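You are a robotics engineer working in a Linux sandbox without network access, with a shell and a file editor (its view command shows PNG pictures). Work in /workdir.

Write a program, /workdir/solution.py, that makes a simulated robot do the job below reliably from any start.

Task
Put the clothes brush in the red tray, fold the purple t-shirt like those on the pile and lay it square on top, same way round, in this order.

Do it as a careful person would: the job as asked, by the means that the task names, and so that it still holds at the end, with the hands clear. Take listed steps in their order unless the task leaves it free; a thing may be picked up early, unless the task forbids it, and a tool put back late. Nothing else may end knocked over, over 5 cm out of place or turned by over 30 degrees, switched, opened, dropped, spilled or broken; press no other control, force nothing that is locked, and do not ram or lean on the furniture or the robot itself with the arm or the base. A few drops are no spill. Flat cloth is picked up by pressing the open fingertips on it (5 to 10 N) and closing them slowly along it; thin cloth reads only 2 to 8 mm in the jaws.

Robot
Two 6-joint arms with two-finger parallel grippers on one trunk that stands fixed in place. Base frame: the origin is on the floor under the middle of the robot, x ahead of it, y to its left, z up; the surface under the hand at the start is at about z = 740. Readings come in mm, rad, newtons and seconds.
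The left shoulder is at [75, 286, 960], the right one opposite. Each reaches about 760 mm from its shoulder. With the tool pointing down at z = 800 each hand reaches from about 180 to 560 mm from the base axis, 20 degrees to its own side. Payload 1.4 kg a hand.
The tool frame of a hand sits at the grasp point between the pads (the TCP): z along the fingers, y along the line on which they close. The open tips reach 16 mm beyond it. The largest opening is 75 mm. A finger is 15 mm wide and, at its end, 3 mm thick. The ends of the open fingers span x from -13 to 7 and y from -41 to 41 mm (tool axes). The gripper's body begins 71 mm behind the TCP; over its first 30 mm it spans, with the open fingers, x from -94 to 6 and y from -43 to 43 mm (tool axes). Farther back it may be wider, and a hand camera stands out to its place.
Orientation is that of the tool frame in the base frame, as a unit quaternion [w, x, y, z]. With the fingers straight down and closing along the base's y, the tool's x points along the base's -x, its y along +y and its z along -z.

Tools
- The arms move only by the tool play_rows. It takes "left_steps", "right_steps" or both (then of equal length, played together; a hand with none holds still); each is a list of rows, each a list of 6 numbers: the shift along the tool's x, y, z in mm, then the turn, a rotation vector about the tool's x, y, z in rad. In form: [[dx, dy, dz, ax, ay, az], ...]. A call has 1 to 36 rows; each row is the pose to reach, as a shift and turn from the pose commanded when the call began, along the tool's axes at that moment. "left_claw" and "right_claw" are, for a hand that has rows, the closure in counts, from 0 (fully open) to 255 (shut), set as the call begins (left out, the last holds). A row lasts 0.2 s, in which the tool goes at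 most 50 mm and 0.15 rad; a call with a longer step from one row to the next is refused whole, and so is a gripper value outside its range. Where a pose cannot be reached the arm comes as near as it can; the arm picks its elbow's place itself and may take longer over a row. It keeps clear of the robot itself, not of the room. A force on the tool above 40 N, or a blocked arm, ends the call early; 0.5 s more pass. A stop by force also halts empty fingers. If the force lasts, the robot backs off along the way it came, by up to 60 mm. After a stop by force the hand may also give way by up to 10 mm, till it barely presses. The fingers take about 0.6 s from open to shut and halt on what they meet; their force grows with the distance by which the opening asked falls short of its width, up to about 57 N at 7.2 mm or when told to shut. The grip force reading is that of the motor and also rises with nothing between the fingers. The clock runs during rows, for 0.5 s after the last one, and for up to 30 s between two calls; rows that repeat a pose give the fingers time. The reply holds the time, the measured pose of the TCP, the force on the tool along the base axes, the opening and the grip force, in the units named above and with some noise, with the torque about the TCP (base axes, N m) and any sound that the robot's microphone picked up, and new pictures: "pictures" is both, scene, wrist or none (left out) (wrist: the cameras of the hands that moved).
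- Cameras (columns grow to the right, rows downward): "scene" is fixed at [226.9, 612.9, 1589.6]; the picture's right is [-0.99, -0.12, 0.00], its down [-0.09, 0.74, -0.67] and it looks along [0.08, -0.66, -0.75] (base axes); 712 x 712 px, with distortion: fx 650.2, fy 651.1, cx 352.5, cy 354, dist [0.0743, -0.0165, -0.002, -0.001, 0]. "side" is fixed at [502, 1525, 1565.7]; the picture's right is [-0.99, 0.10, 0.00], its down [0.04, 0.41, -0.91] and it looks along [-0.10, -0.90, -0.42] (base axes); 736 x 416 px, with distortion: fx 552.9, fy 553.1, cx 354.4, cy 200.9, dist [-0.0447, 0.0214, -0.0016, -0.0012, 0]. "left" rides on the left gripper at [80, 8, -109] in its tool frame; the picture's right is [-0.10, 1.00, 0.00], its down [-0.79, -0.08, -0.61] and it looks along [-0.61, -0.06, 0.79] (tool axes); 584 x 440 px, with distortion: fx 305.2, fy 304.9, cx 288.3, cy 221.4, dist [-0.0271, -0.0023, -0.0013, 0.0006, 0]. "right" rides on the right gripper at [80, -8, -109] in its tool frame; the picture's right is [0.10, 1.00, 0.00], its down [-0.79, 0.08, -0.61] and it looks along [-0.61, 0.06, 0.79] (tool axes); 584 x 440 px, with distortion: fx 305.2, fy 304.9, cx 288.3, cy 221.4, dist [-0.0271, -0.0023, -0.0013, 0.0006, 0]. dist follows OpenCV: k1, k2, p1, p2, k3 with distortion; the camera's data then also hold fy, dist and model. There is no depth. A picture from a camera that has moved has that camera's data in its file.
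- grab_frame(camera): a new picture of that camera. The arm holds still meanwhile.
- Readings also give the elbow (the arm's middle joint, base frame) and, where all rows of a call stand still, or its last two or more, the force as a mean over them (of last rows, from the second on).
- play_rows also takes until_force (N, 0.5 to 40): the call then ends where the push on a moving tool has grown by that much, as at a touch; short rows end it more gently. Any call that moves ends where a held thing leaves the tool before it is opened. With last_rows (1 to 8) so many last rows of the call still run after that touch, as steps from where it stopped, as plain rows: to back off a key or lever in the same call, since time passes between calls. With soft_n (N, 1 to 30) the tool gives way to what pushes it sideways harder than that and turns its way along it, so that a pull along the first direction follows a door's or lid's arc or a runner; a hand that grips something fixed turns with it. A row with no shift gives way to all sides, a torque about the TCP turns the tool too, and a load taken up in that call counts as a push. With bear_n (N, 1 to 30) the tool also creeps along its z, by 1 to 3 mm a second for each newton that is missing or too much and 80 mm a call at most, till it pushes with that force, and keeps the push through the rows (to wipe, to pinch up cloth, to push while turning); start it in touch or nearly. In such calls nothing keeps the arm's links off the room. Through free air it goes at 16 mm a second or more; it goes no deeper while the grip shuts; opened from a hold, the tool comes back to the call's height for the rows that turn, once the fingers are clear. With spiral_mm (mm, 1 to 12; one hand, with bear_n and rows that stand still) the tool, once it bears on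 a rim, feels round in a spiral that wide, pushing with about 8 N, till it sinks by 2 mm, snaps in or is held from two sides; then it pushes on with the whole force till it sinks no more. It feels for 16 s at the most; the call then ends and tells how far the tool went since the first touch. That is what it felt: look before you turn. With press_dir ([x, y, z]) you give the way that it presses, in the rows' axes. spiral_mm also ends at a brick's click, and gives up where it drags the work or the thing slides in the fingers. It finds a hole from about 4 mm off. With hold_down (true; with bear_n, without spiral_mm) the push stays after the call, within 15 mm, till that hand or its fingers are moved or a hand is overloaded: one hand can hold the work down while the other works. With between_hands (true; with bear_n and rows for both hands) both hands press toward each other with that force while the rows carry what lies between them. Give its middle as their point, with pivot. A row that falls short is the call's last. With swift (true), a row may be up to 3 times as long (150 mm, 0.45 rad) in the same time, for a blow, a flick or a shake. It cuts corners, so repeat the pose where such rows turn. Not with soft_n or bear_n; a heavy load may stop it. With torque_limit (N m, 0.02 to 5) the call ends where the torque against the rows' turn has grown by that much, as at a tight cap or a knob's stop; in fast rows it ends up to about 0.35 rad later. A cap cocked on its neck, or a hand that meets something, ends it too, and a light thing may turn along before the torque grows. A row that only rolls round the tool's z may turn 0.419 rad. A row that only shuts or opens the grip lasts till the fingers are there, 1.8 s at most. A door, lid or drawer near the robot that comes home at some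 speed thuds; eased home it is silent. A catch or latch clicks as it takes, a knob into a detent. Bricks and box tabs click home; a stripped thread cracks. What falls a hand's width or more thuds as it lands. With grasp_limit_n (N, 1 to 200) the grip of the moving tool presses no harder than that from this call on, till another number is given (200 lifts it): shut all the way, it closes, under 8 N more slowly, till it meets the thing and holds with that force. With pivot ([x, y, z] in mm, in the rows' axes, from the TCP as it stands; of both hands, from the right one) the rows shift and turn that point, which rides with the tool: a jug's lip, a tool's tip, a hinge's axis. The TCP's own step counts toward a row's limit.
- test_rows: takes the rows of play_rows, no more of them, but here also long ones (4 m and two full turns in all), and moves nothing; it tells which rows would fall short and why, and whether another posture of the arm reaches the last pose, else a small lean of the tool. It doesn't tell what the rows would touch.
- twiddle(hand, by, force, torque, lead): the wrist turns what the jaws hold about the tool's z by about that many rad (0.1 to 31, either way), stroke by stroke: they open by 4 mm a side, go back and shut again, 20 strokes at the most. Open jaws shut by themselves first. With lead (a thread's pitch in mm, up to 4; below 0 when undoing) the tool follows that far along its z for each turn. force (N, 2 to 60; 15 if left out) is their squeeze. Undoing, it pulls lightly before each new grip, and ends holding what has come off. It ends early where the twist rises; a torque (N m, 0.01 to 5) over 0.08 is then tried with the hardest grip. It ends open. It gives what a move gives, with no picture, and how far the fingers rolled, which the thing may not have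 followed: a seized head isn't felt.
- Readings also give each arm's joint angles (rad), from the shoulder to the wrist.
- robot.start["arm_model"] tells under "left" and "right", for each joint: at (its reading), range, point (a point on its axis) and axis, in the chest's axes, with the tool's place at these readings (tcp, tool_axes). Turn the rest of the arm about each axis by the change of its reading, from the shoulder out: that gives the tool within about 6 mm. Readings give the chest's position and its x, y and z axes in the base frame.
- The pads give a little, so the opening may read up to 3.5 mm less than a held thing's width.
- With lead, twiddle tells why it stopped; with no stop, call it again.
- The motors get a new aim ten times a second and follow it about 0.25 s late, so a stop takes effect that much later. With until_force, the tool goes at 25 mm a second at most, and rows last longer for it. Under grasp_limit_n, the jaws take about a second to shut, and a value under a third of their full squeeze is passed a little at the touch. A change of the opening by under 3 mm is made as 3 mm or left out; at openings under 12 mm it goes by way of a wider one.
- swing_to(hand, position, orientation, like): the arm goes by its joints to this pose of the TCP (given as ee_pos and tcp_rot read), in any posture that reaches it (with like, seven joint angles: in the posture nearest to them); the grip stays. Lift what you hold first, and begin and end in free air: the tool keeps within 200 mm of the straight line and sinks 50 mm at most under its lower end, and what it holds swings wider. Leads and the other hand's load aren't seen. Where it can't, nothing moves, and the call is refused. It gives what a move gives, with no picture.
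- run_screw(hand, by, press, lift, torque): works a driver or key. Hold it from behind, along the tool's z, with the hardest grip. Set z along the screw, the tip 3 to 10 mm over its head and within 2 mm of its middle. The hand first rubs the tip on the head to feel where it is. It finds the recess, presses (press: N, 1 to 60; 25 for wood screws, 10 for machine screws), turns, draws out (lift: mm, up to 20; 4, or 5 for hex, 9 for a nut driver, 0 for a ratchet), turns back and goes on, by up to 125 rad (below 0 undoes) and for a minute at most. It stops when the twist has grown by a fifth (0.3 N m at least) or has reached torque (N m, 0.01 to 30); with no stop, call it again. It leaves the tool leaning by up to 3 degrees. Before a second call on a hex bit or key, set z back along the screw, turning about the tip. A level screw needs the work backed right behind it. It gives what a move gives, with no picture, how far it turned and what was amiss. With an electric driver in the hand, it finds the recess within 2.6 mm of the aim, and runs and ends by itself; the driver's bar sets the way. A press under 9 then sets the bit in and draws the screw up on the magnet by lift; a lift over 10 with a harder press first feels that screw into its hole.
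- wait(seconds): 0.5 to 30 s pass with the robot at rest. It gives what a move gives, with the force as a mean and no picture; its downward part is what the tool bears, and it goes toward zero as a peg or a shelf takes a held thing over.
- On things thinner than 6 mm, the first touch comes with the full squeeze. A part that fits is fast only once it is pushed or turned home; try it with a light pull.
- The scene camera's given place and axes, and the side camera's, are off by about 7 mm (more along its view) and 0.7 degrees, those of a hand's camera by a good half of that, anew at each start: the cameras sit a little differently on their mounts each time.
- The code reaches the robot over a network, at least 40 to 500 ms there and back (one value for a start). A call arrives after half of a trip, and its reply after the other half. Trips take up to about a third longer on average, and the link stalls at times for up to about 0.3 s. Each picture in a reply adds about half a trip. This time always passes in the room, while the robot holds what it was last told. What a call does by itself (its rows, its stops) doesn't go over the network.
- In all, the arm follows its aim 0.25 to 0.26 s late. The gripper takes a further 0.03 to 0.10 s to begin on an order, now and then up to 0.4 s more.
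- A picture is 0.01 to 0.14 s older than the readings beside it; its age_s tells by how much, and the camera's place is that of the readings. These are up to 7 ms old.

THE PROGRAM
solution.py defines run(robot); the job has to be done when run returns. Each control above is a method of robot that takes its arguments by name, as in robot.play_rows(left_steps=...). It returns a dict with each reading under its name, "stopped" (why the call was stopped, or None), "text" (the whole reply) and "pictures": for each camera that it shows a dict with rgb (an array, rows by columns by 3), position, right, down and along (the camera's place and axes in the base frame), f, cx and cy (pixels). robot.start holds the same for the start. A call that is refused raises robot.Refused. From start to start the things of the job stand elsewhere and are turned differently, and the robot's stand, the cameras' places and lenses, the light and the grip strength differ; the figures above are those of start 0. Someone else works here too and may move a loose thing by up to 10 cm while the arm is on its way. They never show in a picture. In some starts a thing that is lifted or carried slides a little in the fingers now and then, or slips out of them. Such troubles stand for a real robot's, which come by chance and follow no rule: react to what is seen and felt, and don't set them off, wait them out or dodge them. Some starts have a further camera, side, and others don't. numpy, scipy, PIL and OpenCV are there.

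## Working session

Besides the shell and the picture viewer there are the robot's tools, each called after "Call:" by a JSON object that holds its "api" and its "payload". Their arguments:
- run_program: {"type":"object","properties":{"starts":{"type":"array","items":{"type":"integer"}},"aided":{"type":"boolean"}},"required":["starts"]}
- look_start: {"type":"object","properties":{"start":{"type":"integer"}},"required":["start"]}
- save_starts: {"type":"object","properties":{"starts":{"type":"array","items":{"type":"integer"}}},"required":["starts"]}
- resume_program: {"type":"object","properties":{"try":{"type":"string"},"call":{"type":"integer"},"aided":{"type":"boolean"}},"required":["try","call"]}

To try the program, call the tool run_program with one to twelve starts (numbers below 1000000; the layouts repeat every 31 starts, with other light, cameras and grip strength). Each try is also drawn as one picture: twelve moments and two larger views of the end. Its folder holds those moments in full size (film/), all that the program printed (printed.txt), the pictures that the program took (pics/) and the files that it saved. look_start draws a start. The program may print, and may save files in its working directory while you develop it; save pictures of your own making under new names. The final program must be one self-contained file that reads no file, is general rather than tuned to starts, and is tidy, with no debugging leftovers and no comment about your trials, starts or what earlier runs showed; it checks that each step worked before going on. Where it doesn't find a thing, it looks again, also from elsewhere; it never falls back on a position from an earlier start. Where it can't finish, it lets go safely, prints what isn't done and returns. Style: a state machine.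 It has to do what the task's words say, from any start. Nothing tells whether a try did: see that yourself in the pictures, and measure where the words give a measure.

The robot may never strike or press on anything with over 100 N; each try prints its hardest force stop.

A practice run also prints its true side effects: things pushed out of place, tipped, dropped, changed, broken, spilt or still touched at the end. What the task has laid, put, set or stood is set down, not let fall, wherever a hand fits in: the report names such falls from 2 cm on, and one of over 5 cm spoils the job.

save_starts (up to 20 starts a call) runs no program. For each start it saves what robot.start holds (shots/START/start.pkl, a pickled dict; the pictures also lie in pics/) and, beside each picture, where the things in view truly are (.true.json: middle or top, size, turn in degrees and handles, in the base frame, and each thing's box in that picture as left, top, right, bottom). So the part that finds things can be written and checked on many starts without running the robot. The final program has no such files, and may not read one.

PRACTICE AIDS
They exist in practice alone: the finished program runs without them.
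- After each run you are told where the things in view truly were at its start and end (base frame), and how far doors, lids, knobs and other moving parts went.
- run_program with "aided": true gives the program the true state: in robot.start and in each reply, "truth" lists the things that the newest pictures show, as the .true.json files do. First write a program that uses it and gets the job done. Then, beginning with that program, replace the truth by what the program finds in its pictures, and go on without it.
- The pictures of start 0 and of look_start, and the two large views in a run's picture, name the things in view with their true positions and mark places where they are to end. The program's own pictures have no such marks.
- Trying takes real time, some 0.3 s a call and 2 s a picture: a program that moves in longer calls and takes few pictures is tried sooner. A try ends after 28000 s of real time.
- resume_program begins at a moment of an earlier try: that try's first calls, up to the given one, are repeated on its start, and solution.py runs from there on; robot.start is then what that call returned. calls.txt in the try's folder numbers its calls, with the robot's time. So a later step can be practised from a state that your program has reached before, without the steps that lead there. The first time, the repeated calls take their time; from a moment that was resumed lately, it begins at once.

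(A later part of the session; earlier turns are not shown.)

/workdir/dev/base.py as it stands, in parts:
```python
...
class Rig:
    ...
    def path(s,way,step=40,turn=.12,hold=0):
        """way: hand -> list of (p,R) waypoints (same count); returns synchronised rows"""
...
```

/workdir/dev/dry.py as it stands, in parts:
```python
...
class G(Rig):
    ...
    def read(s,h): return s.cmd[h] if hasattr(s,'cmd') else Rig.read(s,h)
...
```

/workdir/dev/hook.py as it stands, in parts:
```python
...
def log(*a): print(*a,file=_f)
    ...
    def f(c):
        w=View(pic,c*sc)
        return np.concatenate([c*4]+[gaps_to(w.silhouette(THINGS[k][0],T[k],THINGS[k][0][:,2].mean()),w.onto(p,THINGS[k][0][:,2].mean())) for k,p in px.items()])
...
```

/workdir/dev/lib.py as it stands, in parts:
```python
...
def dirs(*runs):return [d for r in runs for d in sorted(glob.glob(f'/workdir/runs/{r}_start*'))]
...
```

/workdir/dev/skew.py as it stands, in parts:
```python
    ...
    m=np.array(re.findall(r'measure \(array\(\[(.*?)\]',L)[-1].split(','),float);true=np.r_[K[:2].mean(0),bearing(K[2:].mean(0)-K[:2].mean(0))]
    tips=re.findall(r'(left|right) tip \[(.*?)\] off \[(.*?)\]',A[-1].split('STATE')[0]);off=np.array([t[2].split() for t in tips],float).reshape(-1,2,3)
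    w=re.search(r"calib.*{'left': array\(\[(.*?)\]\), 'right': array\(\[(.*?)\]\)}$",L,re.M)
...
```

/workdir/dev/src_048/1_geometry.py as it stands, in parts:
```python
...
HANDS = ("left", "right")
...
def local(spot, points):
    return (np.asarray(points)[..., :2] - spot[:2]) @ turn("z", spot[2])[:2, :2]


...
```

View /workdir/view/a.png

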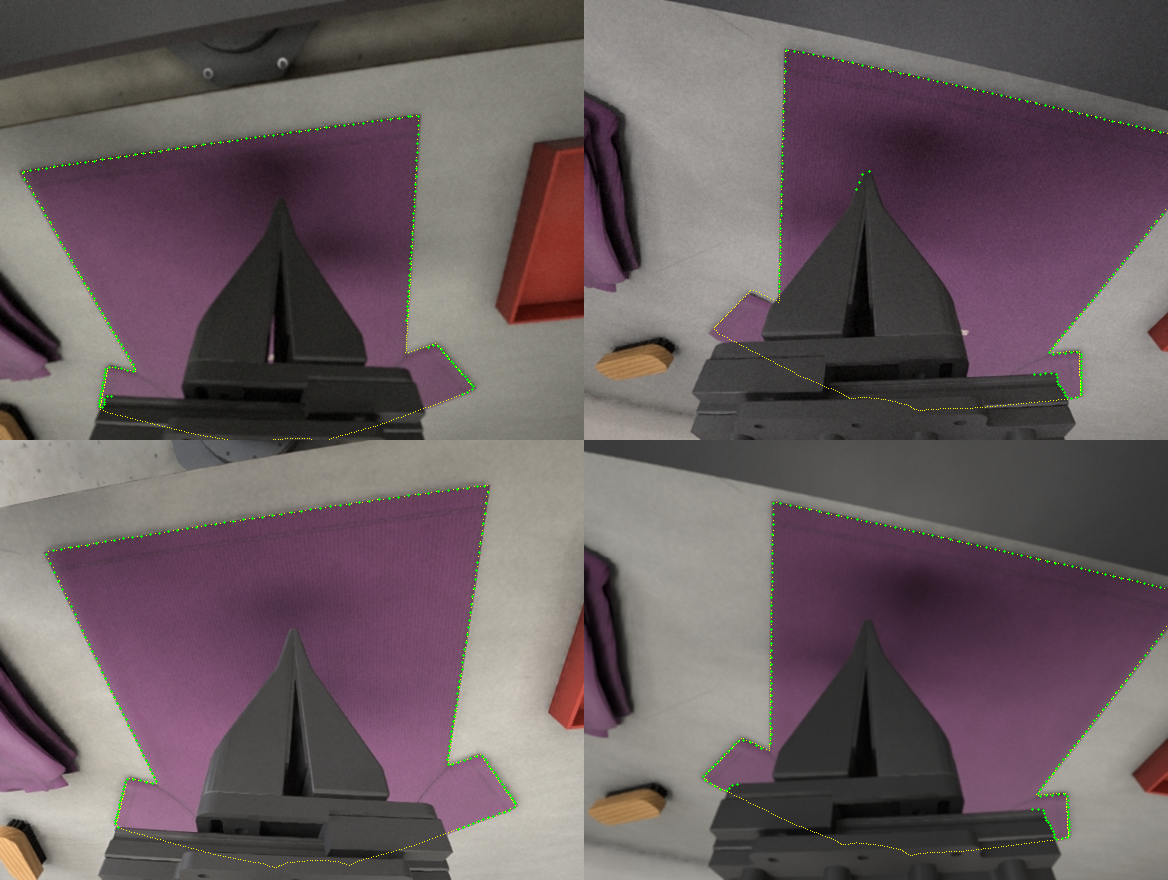

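```bash
cd /workdir; python3 dev/hems.py 049; cat dev/seq.py; awk '/STATE find_flat_shirt/{n++} n>=1' runs/049_start5003/log.txt | grep -v "truth clothes\|truth folded\|truth red" | cut -c1-215 | head -90
```

```text
049 5003      L strip w 174 v   10   -9 du  -5  -1 | end v  108   -6 u  102   89 z 780 789 | 
049 5008      L strip w 157 v  -10   -6 du  11   1 | end v   32  -54 u  107  114 z 788 786 | 
"""seq.py RUN...: every close-up of these runs, in a row per run"""
import sys,pickle;sys.path.insert(0,'/workdir/dev')
from lib import *
ims=[];S=1.1;N=0
for d in dirs(*sys.argv[1:]):
    fs=sorted(glob.glob(d+'/top*.pkl'));N=max(N,len(fs))
    for f in fs:
        o=pickle.load(open(f,'rb'));v=View(o['pic'],o['c']);T=o['truth']
        top=[t for t in T if 'folded' in t['name'] and 'centre' in t and t['centre'][2]>765];sh=[t for t in T if 'neck' in t][0]
        spot=np.r_[top[0]['centre'][:2],top[0]['yaw']+90] if top else o['spot']
        U,V=np.meshgrid(np.arange(170,-170,-1/S),np.arange(165,-165,-1/S),indexing='ij')
        P=np.concatenate([spot[:2]+np.stack([U,V],-1)@turn('z',spot[2])[:2,:2].T,np.full(U.shape+(1,),792.)],-1)
        im=v.sample(v.picture['rgb'],P)[...,::-1].astype(np.float32)
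        m=v.sample(v.strength(PURPLE),P)>.25;m=cv2.morphologyEx(m.astype(np.uint8),cv2.MORPH_OPEN,np.ones((3,3)))>0
        c=im[120:270,120:260];im=(np.clip(im/np.percentile(c,97)*.8,0,1)**.8*255).astype(np.uint8).copy()
        px=lambda u,w:(int(round((165-w)*S)),int(round((170-u)*S)))
        cv2.rectangle(im,px(122,107.5),px(-122,-107.5),(0,255,0),1)
        for c in sh['own_corners']:cv2.circle(im,px(*local(spot,np.array(c))),2,(0,0,255),-1)
        label(im,'%s box %d (%d %d) top %d'%(d[-4:],np.ptp(V[m]),V[m].max(),V[m].min(),sh['top_z']));ims.append(im)
sheet(ims,min(N,5))
STATE find_flat_shirt 102.8 cpu 3.4
find ['shirt'] [183.9 -38.8  -0.2] 1.0
   truth shirt {'own_corners': [[184.0, 142.0, 742.0], [185.0, -222.0, 742.0], [571.0, -314.0, 742.0], [571.0, 234.0, 742.0]], 'corners': [[185.0, -222.0, 742.0], [571.0, -314.0, 742.0], [571.0, 234.0, 742.0], [184.
STATE fold_side 102.8 cpu 3.5
[42] move<travel<pinch<fold_side rows=24 t=109.5 real=8 stop=None
    left tip [629.   43.7 768.2] off [ 2.8 -2.7  4.3] lag [0. 0. 0.] rot [-0.5 -0.2 -0.1] F [5.2, -2.7, 0.2] w 46.0 0.1
    right tip [211.6  36.  764.8] off [ 1.4 -1.2  3.1] lag [0. 0. 0.] rot [ 0.2 -0.3 -0. ] F [0.3, -0.4, 1.1] w 45.7 0.0
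has_moved ('shirt',) False
[43] move<pinch<fold_side<g rows=4 t=111.6 real=9 stop=None
    left tip [628.7  43.7 746.8] off [11.6 -6.3 18.9] lag [0. 0. 0.] rot [-1.6 -2.3 -0.1] F [3.0, -2.4, 4.4] w 46.0 0.1
    right tip [210.9  37.2 744.8] off [ 1.6  5.8 19.1] lag [0. 0. 0.] rot [ 1.   0.8 -0.4] F [0.6, -1.4, 8.6] w 45.7 0.1
[44] grip<pinch<fold_side<g rows=1 t=113.7 real=24 stop=None
    left tip [628.5  43.7 746.5] off [11.4 -6.3 18.6] lag [0. 0. 0.] rot [-1.5 -2.4 -0. ] F [-1.2, -0.4, 3.5] w 3.5 38.3
    right tip [210.6  39.7 744.8] off [ 1.3  8.3 19.1] lag [0. 0. 0.] rot [ 1.8  1.2 -0.5] F [0.3, -2.2, 8.7] w 3.1 48.3
[45] move<fold_side<g<<module> rows=11 t=117.0 real=51 stop=None
    left tip [621.8 -67.9 927.2] off [-4.4  5.1 -8.6] lag [0. 0. 0.] rot [0.7 1.5 0.3] F [1.4, -0.7, -0.3] w 3.4 38.3
    right tip [214.1 -72.8 869.8] off [-0.8  1.2  0.5] lag [0. 0. 0.] rot [-0.4 -0.6  0.1] F [-2.2, -1.2, -1.1] w 3.1 48.2
[46] move<fold_side<g<<module> rows=13 t=120.4 real=51 stop=None
    left tip [626.2 122.1 749.3] off [-0.  -4.9  1.2] lag [0. 0. 0.] rot [-0.7  0.2 -0.8] F [-1.9, -0.7, 1.0] w 3.4 37.9
    right tip [212.7 117.  751.5] off [2.5 1.  5.8] lag [0. 0. 0.] rot [ 0.8 -0.4  0.1] F [-2.2, -3.9, 1.3] w 3.1 48.3
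[47] grip<fold_side<g<<module> rows=1 t=121.6 real=14 stop=None
    left tip [625.4 125.9 747. ] off [-0.8 -1.1 -1.1] lag [0. 0. 0.] rot [-0.2  0.3 -0.4] F [0.9, -0.7, 0.3] w 45.5 0.0
    right tip [213.6 119.4 751.1] off [3.4 3.4 5.4] lag [0. 0. 0.] rot [ 1.1 -0.4  0.1] F [2.5, 2.2, 0.4] w 46.1 0.0
[48] move<travel<fold_side<g rows=8 t=123.9 real=15 stop=None
    left tip [488.1 318.7 887.2] off [ 1.3 -1.3  1.7] lag [0. 0. 0.] rot [ 0.3 -0.1  0.2] F [5.4, 0.2, 0.4] w 45.5 0.0
    right tip [ 288.  -116.2  874.5] off [-2.   3.8  0.5] lag [0. 0. 0.] rot [ 0.5  0.  -0.1] F [2.7, 2.7, 0.3] w 46.1 0.1
STATE find_flat_shirt 123.9 cpu 3.8
[49] move<travel<park<look rows=14 t=127.5 real=7 stop=None
    left tip [ 85.9 574.5 903.6] off [ 2.1  2.7 -0.7] lag [0. 0. 0.] rot [ 0.1 -0.1 -0.3] F [0.5, 3.0, -0.2] w 45.5 0.1
    right tip [  84.  -568.8  903.1] off [ 0.3  3.  -1.1] lag [0. 0. 0.] rot [0.2 0.2 0.3] F [-0.2, -2.3, -0.1] w 46.1 0.0
find ['onceL'] [182.3  28.3   1.8] 0.8
   truth shirt {'own_corners': [[186.0, 30.0, 746.0], [187.0, -120.0, 750.0], [573.0, -223.0, 742.0], [573.0, -32.0, 743.0]], 'corners': [[187.0, -120.0, 750.0], [573.0, -223.0, 742.0], [676.0, 111.0, 745.0], [185.0
STATE fold_side 127.5 cpu 4.1
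[50] move<travel<pinch<fold_side rows=24 t=133.8 real=9 stop=None
    right tip [624.1 -41.3 767.8] off [2.7 0.4 4.1] lag [0. 0. 0.] rot [ 0.  -0.2  0.1] F [1.9, 0.7, 0.1] w 46.1 0.0
    left tip [210.5 -28.4 763.3] off [2.5 0.4 1.6] lag [0. 0. 0.] rot [-0.3 -0.4 -0.1] F [-0.2, 1.1, 0.7] w 45.5 0.1
has_moved ('shirt',) False
[51] move<pinch<fold_side<g rows=4 t=135.9 real=10 stop=None
    right tip [624.  -42.6 746.6] off [11.2  3.2 18.9] lag [0. 0. 0.] rot [ 1.1 -2.5 -0.1] F [1.7, 1.7, 5.5] w 46.1 0.1
    left tip [208.8 -28.8 745. ] off [ 1.8 -6.3 19.3] lag [0. 0. 0.] rot [-1.6  0.8  0.5] F [2.3, 0.7, 10.7] w 45.5 0.2
[52] grip<pinch<fold_side<g rows=1 t=138.2 real=25 stop=None
    right tip [624.  -41.1 746.5] off [11.2  4.8 18.8] lag [0. 0. 0.] rot [ 1.3 -2.6  0.2] F [-1.9, -0.7, 2.9] w 2.8 39.3
    left tip [207.1 -29.7 744.8] off [ 0.1 -7.2 19.1] lag [0. 0. 0.] rot [-2.3  1.5  0.7] F [0.8, 1.7, 8.7] w 3.0 41.1
[53] move<fold_side<g<<module> rows=11 t=141.2 real=31 stop=None
    right tip [615.4 133.7 929.6] off [-6.1 -2.3 -6.6] lag [0. 0. 0.] rot [-0.5  1.5 -0. ] F [-1.3, -2.2, -0.7] w 2.8 38.6
    left tip [213.8 132.4 869.9] off [1.2 1.4 0.6] lag [0. 0. 0.] rot [ 0.5 -0.5  0.3] F [1.6, -1.7, -0.3] w 3.0 41.1
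[54] move<fold_side<g<<module> rows=12 t=144.4 real=33 stop=None
    right tip [621.4 -56.6 750.8] off [-0.1  7.4  2.7] lag [0. 0. 0.] rot [ 0.8 -0.3  0.7] F [7.2, 4.5, -1.6] w 2.8 38.7
    left tip [209.7 -58.4 749.7] off [1.9 0.6 4. ] lag [0. 0. 0.] rot [-0.8 -0.3  0.2] F [-1.6, 4.4, 2.5] w 3.0 40.3
[55] grip<fold_side<g<<module> rows=1 t=145.8 real=14 stop=None
    left tip [209.9 -60.1 747.9] off [ 2.  -1.1  2.2] lag [0. 0. 0.] rot [-0.8 -0.1  0.1] F [2.1, -0.4, 1.7] w 46.3 0.1
    right tip [621.9 -60.3 749.5] off [0.5 3.7 1.4] lag [0. 0. 0.] rot [ 0.3 -0.4  0.3] F [-1.8, -1.0, 0.9] w 45.6 0.0
[56] move<travel<fold_side<g rows=9 t=148.3 real=12 stop=None
    left tip [292.3 119.1 875.6] off [ 2.3 -0.9  1.6] lag [0. 0. 0.] rot [-0.2 -0.2  0.3] F [1.9, -2.0, -0.3] w 46.4 0.0
    right tip [ 489.4 -317.5  885.3] off [ 2.6  2.5 -0.2] lag [0. 0. 0.] rot [-0.1 -0.5  0.1] F [5.0, 0.3, 0.5] w 45.6 0.1
STATE find_strip 148.3 cpu 4.4
[57] move<travel<park<look rows=14 t=151.9 real=6 stop=None
    left tip [ 83.2 573.3 903.5] off [-0.6  1.6 -0.7] lag [0. 0. 0.] rot [-0.3  0.2 -0. ] F [1.3, 3.2, 0.7] w 46.4 0.1
    right tip [  86.7 -571.   904.6] off [3.  0.7 0.4] lag [0. 0. 0.] rot [0.  0.1 0.6] F [0.9, -3.5, -0.1] w 45.6 0.1
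find ['strip'] [186.1  21.5  -0.7] 0.93
find ['pile'] [ 361.2 -466.6   17.5] 1.0
   truth shirt {'own_corners': [[188.0, 35.0, 742.0], [192.0, 16.0, 742.0], [592.0, 89.0, 753.0], [572.0, -56.0, 741.0]], 'corners': [[192.0, -62.0, 746.0], [644.0, -70.0, 743.0], [654.0, 112.0, 750.0], [194.0, 112.
measure (array([183.1,  24.4,  -0. ]), np.float64(170.16727352044825))
STATE fetch_pile 151.9 cpu 5.0
[58] move<travel<push_pile<fetch_pile rows=10 t=155.6 real=5 stop=None
    right tip [ 403.7 -603.   809.7] off [-0.9  1.5 -0.3] lag [0. 0. 0.] rot [0.  0.3 0.1] F [-5.8, 5.4, -0.3] w 74.6 0.0
has_moved ('pile',) False
[59] move<feel_down<push_pile<fetch_pile rows=7 t=158.2 real=3 stop=None
    right tip [ 404.8 -607.   743.1] off [ 0.7 -2.9  5.1] lag [ 0.9 -1.5  0. ] rot [-0.4 -0.1  0. ] F [-3.0, 3.7, 2.0] w 74.5 0.1
[60] move<feel_down<push_pile<fetch_pile rows=2 t=159.4 real=2 stop=None
    right tip [ 404.8 -607.2  743. ] off [ 3.8 -5.8 17. ] lag [ 0.9 -1.5  0. ] rot [-1.  -0.7  0. ] F [1.5, -2.1, 6.7] w 74.5 0.1
[61] move<push_pile<fetch_pile<g rows=2 t=160.6 real=2 stop=None
    right tip [ 404.  -606.   751.7] off [-0.6 -1.5  1.7] lag [ 0.9 -1.5  0. ] rot [-0.2  0.2  0. ] F [0.4, -1.2, -0.3] w 74.6 0.1
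[62] move<push_pile<fetch_pile<g rows=22 t=165.7 real=14 stop=None
    right tip [ 379.2 -335.4  752.3] off [ 5.5 -9.6  2.3] lag [ 0.9 -1.5  0. ] rot [-1.1 -1.1  0. ] F [0.4, -1.4, 0.5] w 74.6 0.1
[63] move<shift<settle<push_pile rows=1 t=166.7 real=4 stop=None
    right tip [ 377.9 -324.4  751.5] off [4.2 1.5 1.5] lag [-0.2  8.6  0. ] rot [-1.  -0.8  0. ] F [0.7, -1.7, 1.1] w 74.6 0.0
[64] move<push_pile<fetch_pile<g rows=6 t=168.7 real=4 stop=None
    right tip [ 341.4 -342.2  898. ] off [-1.3  6.7 -2.1] lag [-0.2  8.6  0. ] rot [-0.5  0.3  0. ] F [0.7, 0.0, -1.8] w 74.6 0.1
STATE find_strip 168.7 cpu 5.2
[65] move<travel<park<look rows=8 t=171.0 real=3 stop=None
    right tip [  83.5 -572.2  903.8] off [-0.3 -0.4 -0.4] lag [0. 0. 0.] rot [0.2 0.4 0.2] F [-0.1, -3.1, 0.9] w 74.6 0.1
find ['strip'] [186.1  21.4  -0.7] 0.93
find ['pile'] [ 353.2 -209.3    6.7] 0.88
   truth shirt {'own_corners': [[188.0, 35.0, 742.0], [192.0, 16.0, 742.0], [592.0, 89.0, 753.0], [572.0, -56.0, 741.0]], 'corners': [[192.0, -62.0, 746.0], [644.0, -70.0, 743.0], [654.0, 112.0, 750.0], [194.0, 112.
measure (array([183.1,  24.3,  -0. ]), np.float64(170.23535616530694))
STATE fold_onto_pile 171.0 cpu 5.5
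[66] move<travel<pinch<fold_onto_pile rows=26 t=177.7 real=9 stop=None
    left tip [426.3  78.8 774.5] off [ 2.2 -0.6  6.4] lag [0. 0. 0.] rot [-0.4 -0.4 -0. ] F [0.9, 0.1, 1.1] w 75.0 0.1
    right tip [427.  -30.5 770.3] off [2.9 0.3 3.9] lag [0. 0. 0.] rot [ 0.3 -0.4 -0. ] F [-1.8, -1.6, 1.0] w 74.6 0.1
```

```bash
cd /workdir; awk '/STATE fold_onto_pile/{n++} n>=1' runs/049_start5003/log.txt | grep -v "truth clothes\|truth folded\|truth red" | cut -c1-200 | head -48; python3 dev/seq.py 049; cp view/a.png view/b.png; python3 - <<'E'
from PIL import Image
import glob
fs=sorted(glob.glob('/workdir/runs/048_start5003/pics/*scene.png'));print([f[-13:] for f in fs[-8:]]);print(sorted(glob.glob('/workdir/runs/048_start5003/film/*')))
E
```

```text
STATE fold_onto_pile 171.0 cpu 5.5
[66] move<travel<pinch<fold_onto_pile rows=26 t=177.7 real=9 stop=None
    left tip [426.3  78.8 774.5] off [ 2.2 -0.6  6.4] lag [0. 0. 0.] rot [-0.4 -0.4 -0. ] F [0.9, 0.1, 1.1] w 75.0 0.1
    right tip [427.  -30.5 770.3] off [2.9 0.3 3.9] lag [0. 0. 0.] rot [ 0.3 -0.4 -0. ] F [-1.8, -1.6, 1.0] w 74.6 0.1
has_moved ('shirt',) False
has_moved ('pile',) False
[67] move<pinch<fold_onto_pile<g rows=5 t=180.0 real=11 stop=None
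    left tip [422.8  81.3 743.9] off [ 7.6 -9.  21.8] lag [0. 0. 0.] rot [-2.9 -0.9 -0.1] F [-1.6, 2.3, 9.8] w 75.0 0.1
    right tip [426.7 -32.3 745.2] off [ 9.5  7.6 24.8] lag [0. 0. 0.] rot [ 1.2 -1.5 -0.2] F [0.8, 0.7, 11.2] w 74.5 0.1
[68] grip<pinch<fold_onto_pile<g rows=1 t=182.9 real=37 stop=None
    left tip [427.6  76.2 744.3] off [ 12.4 -14.1  22.2] lag [0. 0. 0.] rot [-3.8 -2.5 -1. ] F [-3.8, 1.4, 7.6] w 6.0 47.2
    right tip [431.1 -29.4 745.4] off [14.  10.5 25. ] lag [0. 0. 0.] rot [ 2.5 -2.5 -0.1] F [-0.2, -0.1, 10.2] w 7.0 43.8
[69] move<fold_onto_pile<g<<module> rows=11 t=185.9 real=39 stop=None
    left tip [ 443.    89.  1014.9] off [-6.1 -0.4 -6.2] lag [0. 0. 0.] rot [-0.6  1.6 -0.4] F [-0.5, -0.1, -2.2] w 5.9 46.5
    right tip [ 447.1  -38.5 1012.7] off [-1.9  2.4 -7.1] lag [0. 0. 0.] rot [0.4 1.4 0.7] F [3.7, 3.0, 0.3] w 6.5 41.4
[70] move<fold_onto_pile<g<<module> rows=9 t=188.5 real=27 stop=None
    left tip [ 467.4 -131.2 1014.7] off [-2.2 -1.2  3.8] lag [0.  0.  6.2] rot [-0.3  0.5 -0.9] F [-2.3, 2.4, -1.7] w 5.9 46.9
    right tip [ 481.1 -256.1 1011.5] off [-3.8  3.2  1.8] lag [0.  0.  7.1] rot [ 0.6  1.7 -0. ] F [-1.7, 0.2, -1.4] w 6.5 40.8
[71] move<shift<fold_onto_pile<g rows=3 t=189.8 real=15 stop=None
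    left tip [ 468.5 -131.3 1013.8] off [-1.2 -1.3  2.9] lag [1.5 0.8 3.1] rot [-0.4  0.5 -0.9] F [0.5, -0.1, 0.8] w 5.9 46.6
    right tip [ 482.6 -258.3 1009.4] off [-2.3  1.  -0.3] lag [ 2.7 -2.3  5.7] rot [0.7 2.  0.2] F [-0.6, 0.9, -1.3] w 6.5 40.8
[72] move<fold_onto_pile<g<<module> rows=12 t=193.0 real=30 stop=None
    left tip [ 304.7 -157.2  858.4] off [ 5.8 -7.   8.7] lag [0.5 0.3 0.9] rot [-1.5 -0.9 -0.1] F [1.0, -3.9, 0.5] w 5.9 46.1
    right tip [ 314.5 -279.3  851.9] off [0.4 0.2 3.8] lag [ 0.8 -0.7  1.7] rot [0.6 0.2 0.2] F [-0.5, 1.6, -1.5] w 6.5 40.9
[73] move<fold_onto_pile<g<<module> rows=4 t=194.6 real=16 stop=None
    left tip [ 250.2 -159.9  811. ] off [ 1.  -3.8  6.1] lag [-5.4  7.3 -7.7] rot [-2.4 -1.4 -0.3] F [0.6, -0.7, 2.9] w 5.9 46.4
    right tip [ 267.9 -280.9  804.1] off [3.4 4.5 0.8] lag [ 0.4 -0.9 -2.1] rot [ 0.9 -0.6  0.3] F [1.4, 0.6, 0.8] w 6.5 41.2
[74] grip<fold_onto_pile<g<<module> rows=1 t=195.8 real=11 stop=None
    left tip [ 247.6 -153.9  805.7] off [-1.6  2.1  0.8] lag [-5.4  7.3 -7.7] rot [-1.  -0.5  0.1] F [0.0, -0.5, 0.3] w 31.0 0.1
    right tip [ 266.2 -283.2  802.8] off [ 1.7  2.2 -0.5] lag [ 0.4 -0.9 -2.1] rot [ 0.5 -0.4  0.2] F [-0.6, 1.9, -2.0] w 30.5 0.1
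[75] move<fold_onto_pile<g<<module> rows=5 t=197.6 real=13 stop=None
    left tip [ 256.4 -138.1  889.2] off [ -6.5   6.3 -10.6] lag [-5.4  7.3 -7.7] rot [0.3 0.1 0.2] F [-0.6, 0.7, -3.0] w 31.0 0.1
    right tip [ 278.7 -293.7  894.8] off [-1.8 -0.2 -3.5] lag [ 0.4 -0.9 -2.1] rot [0.  0.1 0.1] F [0.1, 1.5, -1.6] w 30.5 0.0
STATE square_shirt 197.6 cpu 5.9
[76] move<tuck<square_shirt<g rows=9 t=200.2 real=2 stop=None
    left tip [379.5 -48.8 783.3] off [-4.7  5.9 -5.8] lag [-5.4  7.3 -7.7] rot [-0.1 -0.3  0.4] F [-1.3, 0.8, 2.1] w 43.9 0.1
    right tip [ 422.  -351.2  788.3] off [2.5 1.3 0.9] lag [ 0.4 -0.9 -2.1] rot [ 0.1 -0.5  0.1] F [-2.4, 0.0, 1.5] w 44.5 0.0
[77] move<tuck<square_shirt<g rows=8 t=202.6 real=11 stop=None
    left tip [ 390.6 -104.4  788.2] off [ 0.1  2.8 -0.9] lag [-0.7  1.4 -2. ] rot [-0.1 -0.2  0.1] F [-2.4, 3.7, -0.2] w 43.9 0.1
    right tip [ 410.4 -304.2  782.9] off [-2.8 -4.3 -4.5] lag [-2.1 -2.2 -3. ] rot [-0.2  0.4  0.1] F [1.9, -1.3, 0.0] w 44.5 0.1
[78] move<tuck<square_shirt<g rows=6 t=204.5 real=11 stop=None
    left tip [381.5 -50.4 853.2] off [-2.7  4.2 -6.9] lag [-0.7  1.4 -2. ] rot [0.4 0.1 0.2] F [1.4, -2.2, -1.2] w 43.9 0.1
    right tip [ 415.6 -351.6  851.9] off [-3.8  0.9 -6.5] lag [-2.1 -2.2 -3. ] rot [ 0.2  0.5 -0.1] F [3.3, 0.0, -0.7] w 44.5 0.1
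[79] move<square_shirt<g<square_shirt rows=5 t=206.3 real=1 stop=None
    left tip [ 279.1 -139.9  845.4] off [ 0.2  3.7 -1.7] lag [-0.7  1.4 -2. ] rot [ 0.2 -0.  -0. ] F [-1.7, 4.0, -1.2] w 43.9 0.0
    right tip [ 295.6 -294.6  843.6] off [-0.7 -4.  -1.8] lag [-2.1 -2.2 -3. ] rot [-0.1  0.1  0.1] F [2.3, -1.0, -0.9] w 44.5 0.1
[80] move<square_shirt<g<square_shirt rows=9 t=208.9 real=12 stop=None
    left tip [ 279.3 -141.7  841.9] off [ 0.4  1.9 -5.2] lag [-0.7  1.4 -2. ] rot [ 0.1 -0.1  0. ] F [0.3, -0.3, -1.2] w 43.9 0.1
['094_scene.png', '096_scene.png', '105_scene.png', '107_scene.png', '134_scene.png', '136_scene.png', '144_scene.png', '145_scene.png']
['/workdir/runs/048_start5003/film/00_0s.png', '/workdir/runs/048_start5003/film/01_19s.png', '/workdir/runs/048_start5003/film/02_40s.png', '/workdir/runs/048_start5003/film/03_60s.png', '/workdir/runs/048_start5003/film/04_80s.png', '/workdir/runs/048_start5003/film/05_95s.png', '/workdir/runs/048_start5003/film/06_109s.png', '/workdir/runs/048_start5003/film/07_128s.png', '/workdir/runs/048_start5003/film/08_153s.png', '/workdir/runs/048_start5003/film/09_201s.png', '/workdir/runs/048_start5003/film/10_234s.png', '/workdir/runs/048_start5003/film/11_252s.png']
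```

View /workdir/view/b.png

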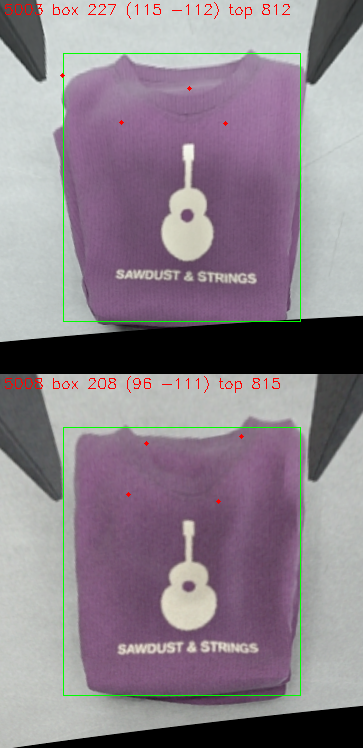

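View /workdir/runs/048_start5003/film.png

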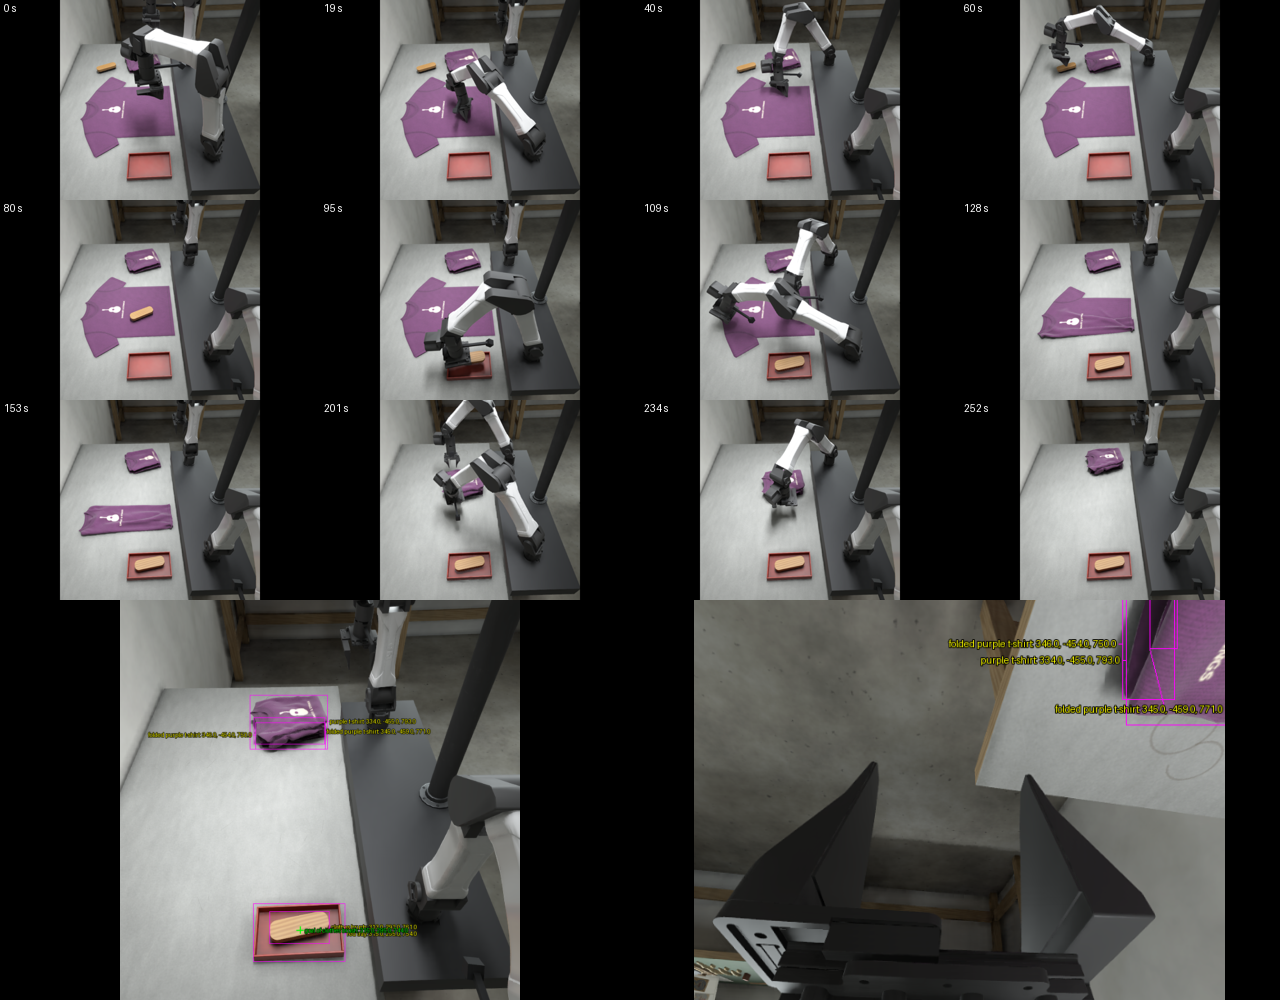

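```bash
cd /workdir; cat dev/hems.py; python3 dev/hems.py 040 045 046 047 049 | sort -k3,3 -k15,15n | cut -c1-100
```

```text
"""hems.py RUN...: the hem corners in the strip, in the hang and at the end"""
import sys,pickle;sys.path.insert(0,'/workdir/dev')
from lib import *
for d in dirs(*sys.argv[1:]):
    fs=sorted(glob.glob(d+'/top*.pkl'));L=open(d+'/log.txt').read()
    if not fs or 'STATE fold_onto_pile' not in L:continue
    o=pickle.load(open(fs[0],'rb'));T=o['truth'];top=[t for t in T if 'folded' in t['name'] and 'centre' in t and t['centre'][2]>765];sh=[t for t in T if 'neck' in t][0]
    spot=np.r_[top[0]['centre'][:2],top[0]['yaw']+90] if top else o['spot']
    A=L.split('STATE fold_onto_pile');S=ast.literal_eval(re.findall(r'truth shirt (\{.*\})',A[-2])[-1]);C=np.array(S['corners']);C=C[np.argsort(C[:,0])];mid=C[:2,1].mean()
    H=[ast.literal_eval(x) for x in re.findall(r'truth shirt (\{.*\})',A[-1])];H=[h for h in H if h['top_z']>900]
    hem=re.search(r"HEM_PINCH': \([\d.]+, ([\d.]+)",L);oc=np.array(S['own_corners'])[:2];E=np.array(sh['own_corners'])[:2]
    hang=''
    if H:h=np.array(H[0]['own_corners'])[:2];hang='hang u %4d %4d v %4d %4d'%(*local(spot,h)[:,0],*local(spot,h)[:,1])
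    print(d[-13:-10],d[-4:],hem[1] if hem else '    ','L' if "['onceL']" in L else 'R','strip w %3d v %4d %4d du %3d %3d'%(np.ptp(C[:2,1]),*(oc[:,1]-mid),*(oc[:,0]-C[:2,0].mean())),'| end v %4d %4d u %4d %4d z %d %d'%(*local(spot,E)[:,1],*local(spot,E)[:,0],*E[:,2]),'|',hang)
040 2110      L strip w 164 v   12   -4 du  -7   7 | end v   63  -30 u  100   88 z 787 798 | 
040 2111      L strip w 198 v   32  -23 du  -9  -2 | end v   98  -50 u  100  101 z 788 786 | 
040 2112      L strip w 186 v   26  -13 du  -2  -2 | end v   96  -63 u  109  111 z 795 789 | 
040 2114      L strip w 174 v   23   -1 du  -5   2 | end v   69  -18 u   95   82 z 787 789 | 
040 2118      L strip w 164 v    7    4 du  -2   1 | end v   61  -25 u  122   92 z 785 791 | 
040 2120      L strip w 164 v   15    8 du  -4   5 | end v   55  -30 u  105   80 z 788 803 | 
040 2121      L strip w 161 v   19   -1 du  -9  -2 | end v   57  -10 u  108   82 z 791 796 | 
045 2124      L strip w 153 v    3    4 du   0  -4 | end v   25  -31 u  101  103 z 787 790 | 
045 2125      L strip w 155 v    2   11 du   1  -2 | end v   77  -21 u   98   91 z 788 783 | 
045 2126      L strip w 157 v   -9    9 du  -2   4 | end v   18  -11 u  103   87 z 796 792 | 
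045 2141      L strip w 167 v    8  -17 du  -3   5 | end v   47  -43 u   98  105 z 787 792 | 
045 2142      L strip w 173 v    8  -28 du  -2  15 | end v   68  -67 u  107  112 z 791 792 | 
045 2143      L strip w 165 v    9    1 du  -2   2 | end v   52  -14 u   96   67 z 791 802 | 
045 2145      L strip w 173 v   10  -12 du  -6   0 | end v   34  -36 u   84   96 z 800 798 | 
045 2149      L strip w 166 v   10   -3 du   1   3 | end v   72  -35 u  109  101 z 789 786 | 
046 2129      L strip w 156 v    8  -18 du   0   0 | end v   27  -54 u  117  124 z 787 789 | 
046 2131      L strip w 155 v   12   -3 du  -1  -6 | end v   59  -43 u  104  106 z 788 789 | 
046 2133      L strip w 183 v   26  -31 du  -4  -1 | end v   82  -77 u  112  113 z 787 792 | 
046 2134      L strip w 161 v    3   -3 du   1   7 | end v   54  -69 u  109  115 z 788 786 | 
046 2136      L strip w 155 v   -4    0 du   3   4 | end v   28  -44 u  111  108 z 786 786 | 
046 2137      L strip w 181 v   25  -19 du  -9  -5 | end v  105  -38 u  104  114 z 786 788 | 
046 2138      L strip w 176 v   15  -11 du  -3  -1 | end v   58  -62 u  102  103 z 786 786 | 
046 2139      L strip w 171 v   22  -13 du  -5   1 | end v   56  -64 u  118  113 z 786 786 | 
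047 2151      L strip w 177 v   10  -13 du  -3  -3 | end v   70  -54 u  111  111 z 786 783 | 
047 2152      L strip w 181 v   24  -11 du  -7  -2 | end v   81  -40 u   95  101 z 792 787 | 
047 2164      L strip w 170 v   10  -10 du  -4   0 | end v   64  -41 u  111   97 z 786 798 | 
047 2169      L strip w 165 v   17    1 du  -5   2 | end v   67  -47 u  118  103 z 790 787 | 
049 5003      L strip w 174 v   10   -9 du  -5  -1 | end v  108   -6 u  102   89 z 780 789 | 
049 5008      L strip w 157 v  -10   -6 du  11   1 | end v   32  -54 u  107  114 z 788 786 | 
040 2113      R strip w 143 v  -13   23 du  -6  12 | end v   15    7 u   97   99 z 786 790 | 
040 2115      R strip w 157 v   14    0 du -10   1 | end v   47  -27 u  113  108 z 789 786 | 
040 2116      R strip w 144 v   -4   11 du  -1  10 | end v   37  -25 u  106  101 z 786 786 | 
040 2117      R strip w 148 v   -5   14 du  -6  14 | end v   48  -51 u  116  115 z 786 786 | 
040 2119      R strip w 144 v   -2   15 du  -4  13 | end v    0  -17 u  100  100 z 786 786 | 
045 2122      R strip w 158 v    5   -3 du  -9   4 | end v   45  -49 u   98  112 z 785 786 | 
045 2123      R strip w 164 v    2  -14 du  -1   2 | end v   34  -38 u  100  109 z 787 786 | 
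045 2127      R strip w 151 v    0   12 du  -8  10 | end v    7  -42 u  111  111 z 792 786 | 
045 2128      R strip w 152 v    5   11 du  -6  10 | end v   32  -14 u  116   93 z 792 791 | 
046 2130      R strip w 153 v   29   -9 du   2   5 | end v   77  -47 u  105   98 z 790 793 | 
046 2132      R strip w 172 v   14  -14 du  -5   8 | end v   80  -46 u  133   96 z 799 790 | 
046 2135      R strip w 154 v    0   10 du  -7  10 | end v   38  -14 u  109  105 z 788 786 | 
046 2140      R strip w 151 v  -18    3 du  -4   1 | end v   56  -11 u  117  105 z 782 786 | 
047 2144      R strip w 146 v   -4    6 du  -9  15 | end v   33  -20 u   90   66 z 786 788 | 
047 2146      R strip w 159 v    1  -12 du  -1   3 | end v   65  -43 u  119   93 z 789 796 | 
047 2147      R strip w 154 v    0    8 du  -6   5 | end v   48  -10 u  110  109 z 788 791 | 
047 2148      R strip w 160 v   12  -17 du -12  15 | end v   76  -35 u  127  106 z 788 788 | 
047 2150      R strip w 161 v    5   -3 du -11   8 | end v   71  -42 u  111  101 z 786 786 | 
047 2153      R strip w 160 v    5    8 du  -3   8 | end v   46  -40 u   98   93 z 786 795 | 
047 2154      R strip w 148 v   -2    1 du  -3   9 | end v   55  -34 u  109   97 z 784 788 | 
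047 2163      R strip w 164 v    5   -9 du  -6   5 | end v   35  -27 u   93  106 z 803 786 | 
```

```bash
cd /workdir; cat dev/skew.py; cat > dev/t_hemreg.py <<'E'
import sys,pickle;sys.path.insert(0,'/workdir/dev')
from lib import *
rows=[]
for d in dirs(*sys.argv[1:]):
    fs=sorted(glob.glob(d+'/top*.pkl'));L=open(d+'/log.txt').read()
    if not fs or 'STATE fold_onto_pile' not in L:continue
    o=pickle.load(open(fs[0],'rb'));T=o['truth'];top=[t for t in T if 'folded' in t['name'] and 'centre' in t and t['centre'][2]>765];sh=[t for t in T if 'neck' in t][0]
    spot=np.r_[top[0]['centre'][:2],top[0]['yaw']+90] if top else o['spot']
    A=L.split('STATE fold_onto_pile');S=ast.literal_eval(re.findall(r'truth shirt (\{.*\})',A[-2])[-1]);C=np.array(S['corners']);C=C[np.argsort(C[:,0])]
    m=re.findall(r'measure \(array\(\[(.*?)\]\), np.float64\((.*?)\)',A[-2])[-1];strip=np.array(m[0].split(','),float)
    oc=local(strip,np.array(S['own_corners'])[:2]);E=local(spot,np.array(sh['own_corners'])[:2])
    seg=A[-1].split('STATE')[0]
    tips={h:np.array([x.split() for x in re.findall(h+r' tip \[(.*?)\]',seg)],float) for h in HANDS}
    rot={h:np.array([x.split() for x in re.findall(h+r' tip.*rot \[(.*?)\]',seg)],float) for h in HANDS}
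    w={h:np.array(re.findall(h+r' tip.* w (\S+)',seg),float) for h in HANDS}
    we=re.search(r"calib.*\} (\{.*\})\n",L)[1];we=eval(we.replace('array','np.array'))
    f={}
    f['endL'],f['endR']=E[:,1];f['mid']=E[:,1].mean();f['open']=E[0,1]-E[1,1]
    f['neck']=local(spot,np.array(sh['neck']))[1]
    f['sL'],f['sR']=oc[:,1];f['smid']=oc[:,1].mean();f['first']=1 if "['onceL']" in L else -1
    f['hemedge_mid']=local(strip,C[:2])[:,1].mean();f['sneck']=local(strip,np.array(S['neck']))[1];f['w']=float(m[1]);f['head']=strip[2];f['pilehead']=spot[2]
    f['spoterr']=local(spot,o['spot'])[1]
    pl,pr=local(strip,tips['left'][-8]),local(strip,tips['right'][-8]);f['pinch_du']=pl[0]-pr[0];f['pinch_v']=(pl[1]+pr[1])/2;f['pinch_span']=pl[1]-pr[1]
    f['wL'],f['wR']=w['left'][-8],w['right'][-8]
    for k,i in(('over',-5),('low',-4),('laid',-3)):
        a,b=tips['left'][i],tips['right'][i];la,lb=local(spot,a),local(spot,b)
        f[k+'_dz']=a[2]-b[2];f[k+'_du']=la[0]-lb[0];f[k+'_v']=(la[1]+lb[1])/2;f[k+'_span']=la[1]-lb[1]
    for h in HANDS:
        for i in range(3):f[h[0]+'we%d'%i]=we[h][i]
    rows.append(f)
K=list(rows[0]);X=np.array([[r[k] for k in K] for r in rows]);Cc=np.corrcoef(X.T)
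print(len(X))
for i,k in enumerate(K):print('%-12s mean %6.1f sd %5.1f | corr endL %5.2f endR %5.2f mid %5.2f open %5.2f neck %5.2f'%(k,X[:,i].mean(),X[:,i].std(),*Cc[i,:5]))
pickle.dump((K,X),open('/workdir/dev/hemreg.pkl','wb'))
E
python3 dev/t_hemreg.py 040 045 046 047 049
```

```text
import sys,pickle;sys.path.insert(0,'dev')
from lib import *
R=[]
for d in dirs(*sys.argv[1:]):
    o=pickle.load(open(d+'/top0.pkl','rb'));T=o['truth'];L=open(d+'/log.txt').read()
    top=[t for t in T if 'folded' in t['name'] and 'centre' in t and t['centre'][2]>765];sh=[t for t in T if 'neck' in t][0]
    spot=np.r_[top[0]['centre'][:2],top[0]['yaw']+90]
    C=local(spot,np.array(sh['corners']));C=C[np.argsort(C[:,0])]
    A=L.split('STATE fold_onto_pile');S=ast.literal_eval(re.findall(r'truth shirt (\{.*\})',A[-2])[-1]);K=np.array(S['corners'])[:,:2];K=K[np.argsort(K[:,0])]
    m=np.array(re.findall(r'measure \(array\(\[(.*?)\]',L)[-1].split(','),float);true=np.r_[K[:2].mean(0),bearing(K[2:].mean(0)-K[:2].mean(0))]
    tips=re.findall(r'(left|right) tip \[(.*?)\] off \[(.*?)\]',A[-1].split('STATE')[0]);off=np.array([t[2].split() for t in tips],float).reshape(-1,2,3)
    w=re.search(r"calib.*{'left': array\(\[(.*?)\]\), 'right': array\(\[(.*?)\]\)}$",L,re.M)
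    r=np.r_[C[2:,1].mean(),C[:2,1].mean(),local(spot,np.array(sh['centre']))[1],local(spot,np.array(sh['neck']))[1],local(spot,o['spot'])[1],o['spot'][2]-spot[2],m[2]-true[2],local(m,K[2:].mean(0))[1],local(m,K[:2].mean(0))[1],local(m,np.array(S['neck']))[1],spot[2]-m[2],1 if "['onceL']" in L else -1]
    R.append(r);print(d[-13:-10],d[-4:],' '.join('%6.1f'%x for x in r))
R=np.array(R);print('            far   near  cent   neck  estv  estang  stripang sfar shem sneck turn side');print(R.mean(0));print(R.std(0));print(np.corrcoef(R.T)[[0,3]].round(2)*100)
50
endL         mean   55.1 sd  23.8 | corr endL  1.00 endR -0.28 mid  0.73 open  0.86 neck -0.08
endR         mean  -36.5 sd  18.2 | corr endL -0.28 endR  1.00 mid  0.45 open -0.74 neck  0.15
mid          mean    9.3 sd  12.8 | corr endL  0.73 endR  0.45 mid  1.00 open  0.27 neck  0.03
open         mean   91.6 sd  33.8 | corr endL  0.86 endR -0.74 mid  0.27 open  1.00 neck -0.14
neck         mean   -1.2 sd  10.2 | corr endL -0.08 endR  0.15 mid  0.03 open -0.14 neck  1.00
sL           mean    6.5 sd  10.6 | corr endL  0.70 endR -0.37 mid  0.39 open  0.69 neck -0.16
sR           mean   -5.0 sd  13.1 | corr endL -0.53 endR  0.64 mid -0.03 open -0.72 neck  0.17
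smid         mean    0.8 sd   6.0 | corr endL  0.05 endR  0.38 mid  0.31 open -0.17 neck  0.04
first        mean    0.2 sd   1.0 | corr endL  0.34 endR -0.29 mid  0.11 open  0.40 neck -0.13
hemedge_mid  mean   -1.5 sd   3.3 | corr endL -0.03 endR  0.20 mid  0.12 open -0.13 neck  0.34
sneck        mean   -1.3 sd   7.4 | corr endL  0.01 endR  0.18 mid  0.14 open -0.09 neck  0.64
w            mean  172.3 sd   7.0 | corr endL  0.58 endR -0.47 mid  0.20 open  0.66 neck -0.12
head         mean    0.3 sd   0.9 | corr endL -0.05 endR -0.10 mid -0.12 open  0.01 neck -0.19
pilehead     mean    4.4 sd   3.3 | corr endL -0.17 endR  0.09 mid -0.09 open -0.17 neck -0.03
spoterr      mean   -0.7 sd   2.9 | corr endL -0.02 endR  0.27 mid  0.17 open -0.16 neck  0.06
pinch_du     mean    1.1 sd   3.2 | corr endL -0.24 endR  0.10 mid -0.15 open -0.22 neck  0.26
pinch_v      mean   -0.2 sd   1.0 | corr endL -0.16 endR  0.00 mid -0.15 open -0.11 neck  0.09
pinch_span   mean  105.8 sd   7.4 | corr endL  0.54 endR -0.48 mid  0.17 open  0.64 neck -0.12
wL           mean    6.7 sd   0.5 | corr endL  0.00 endR  0.20 mid  0.15 open -0.11 neck  0.11
wR           mean    6.6 sd   0.6 | corr endL  0.27 endR  0.04 mid  0.28 open  0.17 neck -0.31
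over_dz      mean    4.4 sd   1.7 | corr endL -0.25 endR  0.25 mid -0.06 open -0.31 neck  0.05
over_du      mean    0.6 sd   2.2 | corr endL  0.25 endR -0.32 mid  0.00 open  0.35 neck -0.16
over_v       mean   -1.2 sd   2.7 | corr endL -0.11 endR  0.38 mid  0.16 open -0.28 neck  0.13
over_span    mean  127.3 sd   7.6 | corr endL  0.69 endR -0.58 mid  0.23 open  0.79 neck -0.08
low_dz       mean    7.3 sd   1.8 | corr endL -0.26 endR  0.18 mid -0.12 open -0.28 neck  0.15
low_du       mean    1.8 sd   2.4 | corr endL  0.27 endR -0.22 mid  0.09 open  0.31 neck  0.03
low_v        mean   -1.6 sd   3.3 | corr endL -0.03 endR  0.15 mid  0.08 open -0.10 neck  0.00
low_span     mean  123.3 sd   8.1 | corr endL  0.69 endR -0.56 mid  0.24 open  0.78 neck -0.06
laid_dz      mean    5.8 sd   2.4 | corr endL -0.30 endR  0.31 mid -0.06 open -0.38 neck -0.13
laid_du      mean    0.5 sd   2.5 | corr endL -0.05 endR -0.02 mid -0.06 open -0.03 neck -0.28
laid_v       mean   -2.7 sd   3.9 | corr endL  0.08 endR  0.14 mid  0.17 open -0.02 neck  0.04
laid_span    mean  123.9 sd   7.7 | corr endL  0.68 endR -0.59 mid  0.22 open  0.80 neck -0.10
lwe0         mean    0.2 sd   2.2 | corr endL  0.04 endR  0.03 mid  0.05 open  0.01 neck -0.26
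lwe1         mean    1.1 sd   1.6 | corr endL -0.29 endR  0.18 mid -0.14 open -0.30 neck -0.00
lwe2         mean   -0.2 sd   3.3 | corr endL -0.40 endR -0.11 mid -0.45 open -0.23 neck -0.09
rwe0         mean    0.2 sd   2.4 | corr endL  0.03 endR  0.20 mid  0.17 open -0.09 neck  0.15
rwe1         mean   -1.6 sd   0.9 | corr endL  0.07 endR -0.12 mid -0.02 open  0.11 neck  0.09
rwe2         mean    0.0 sd   1.9 | corr endL -0.07 endR -0.04 mid -0.09 open -0.02 neck -0.01
```

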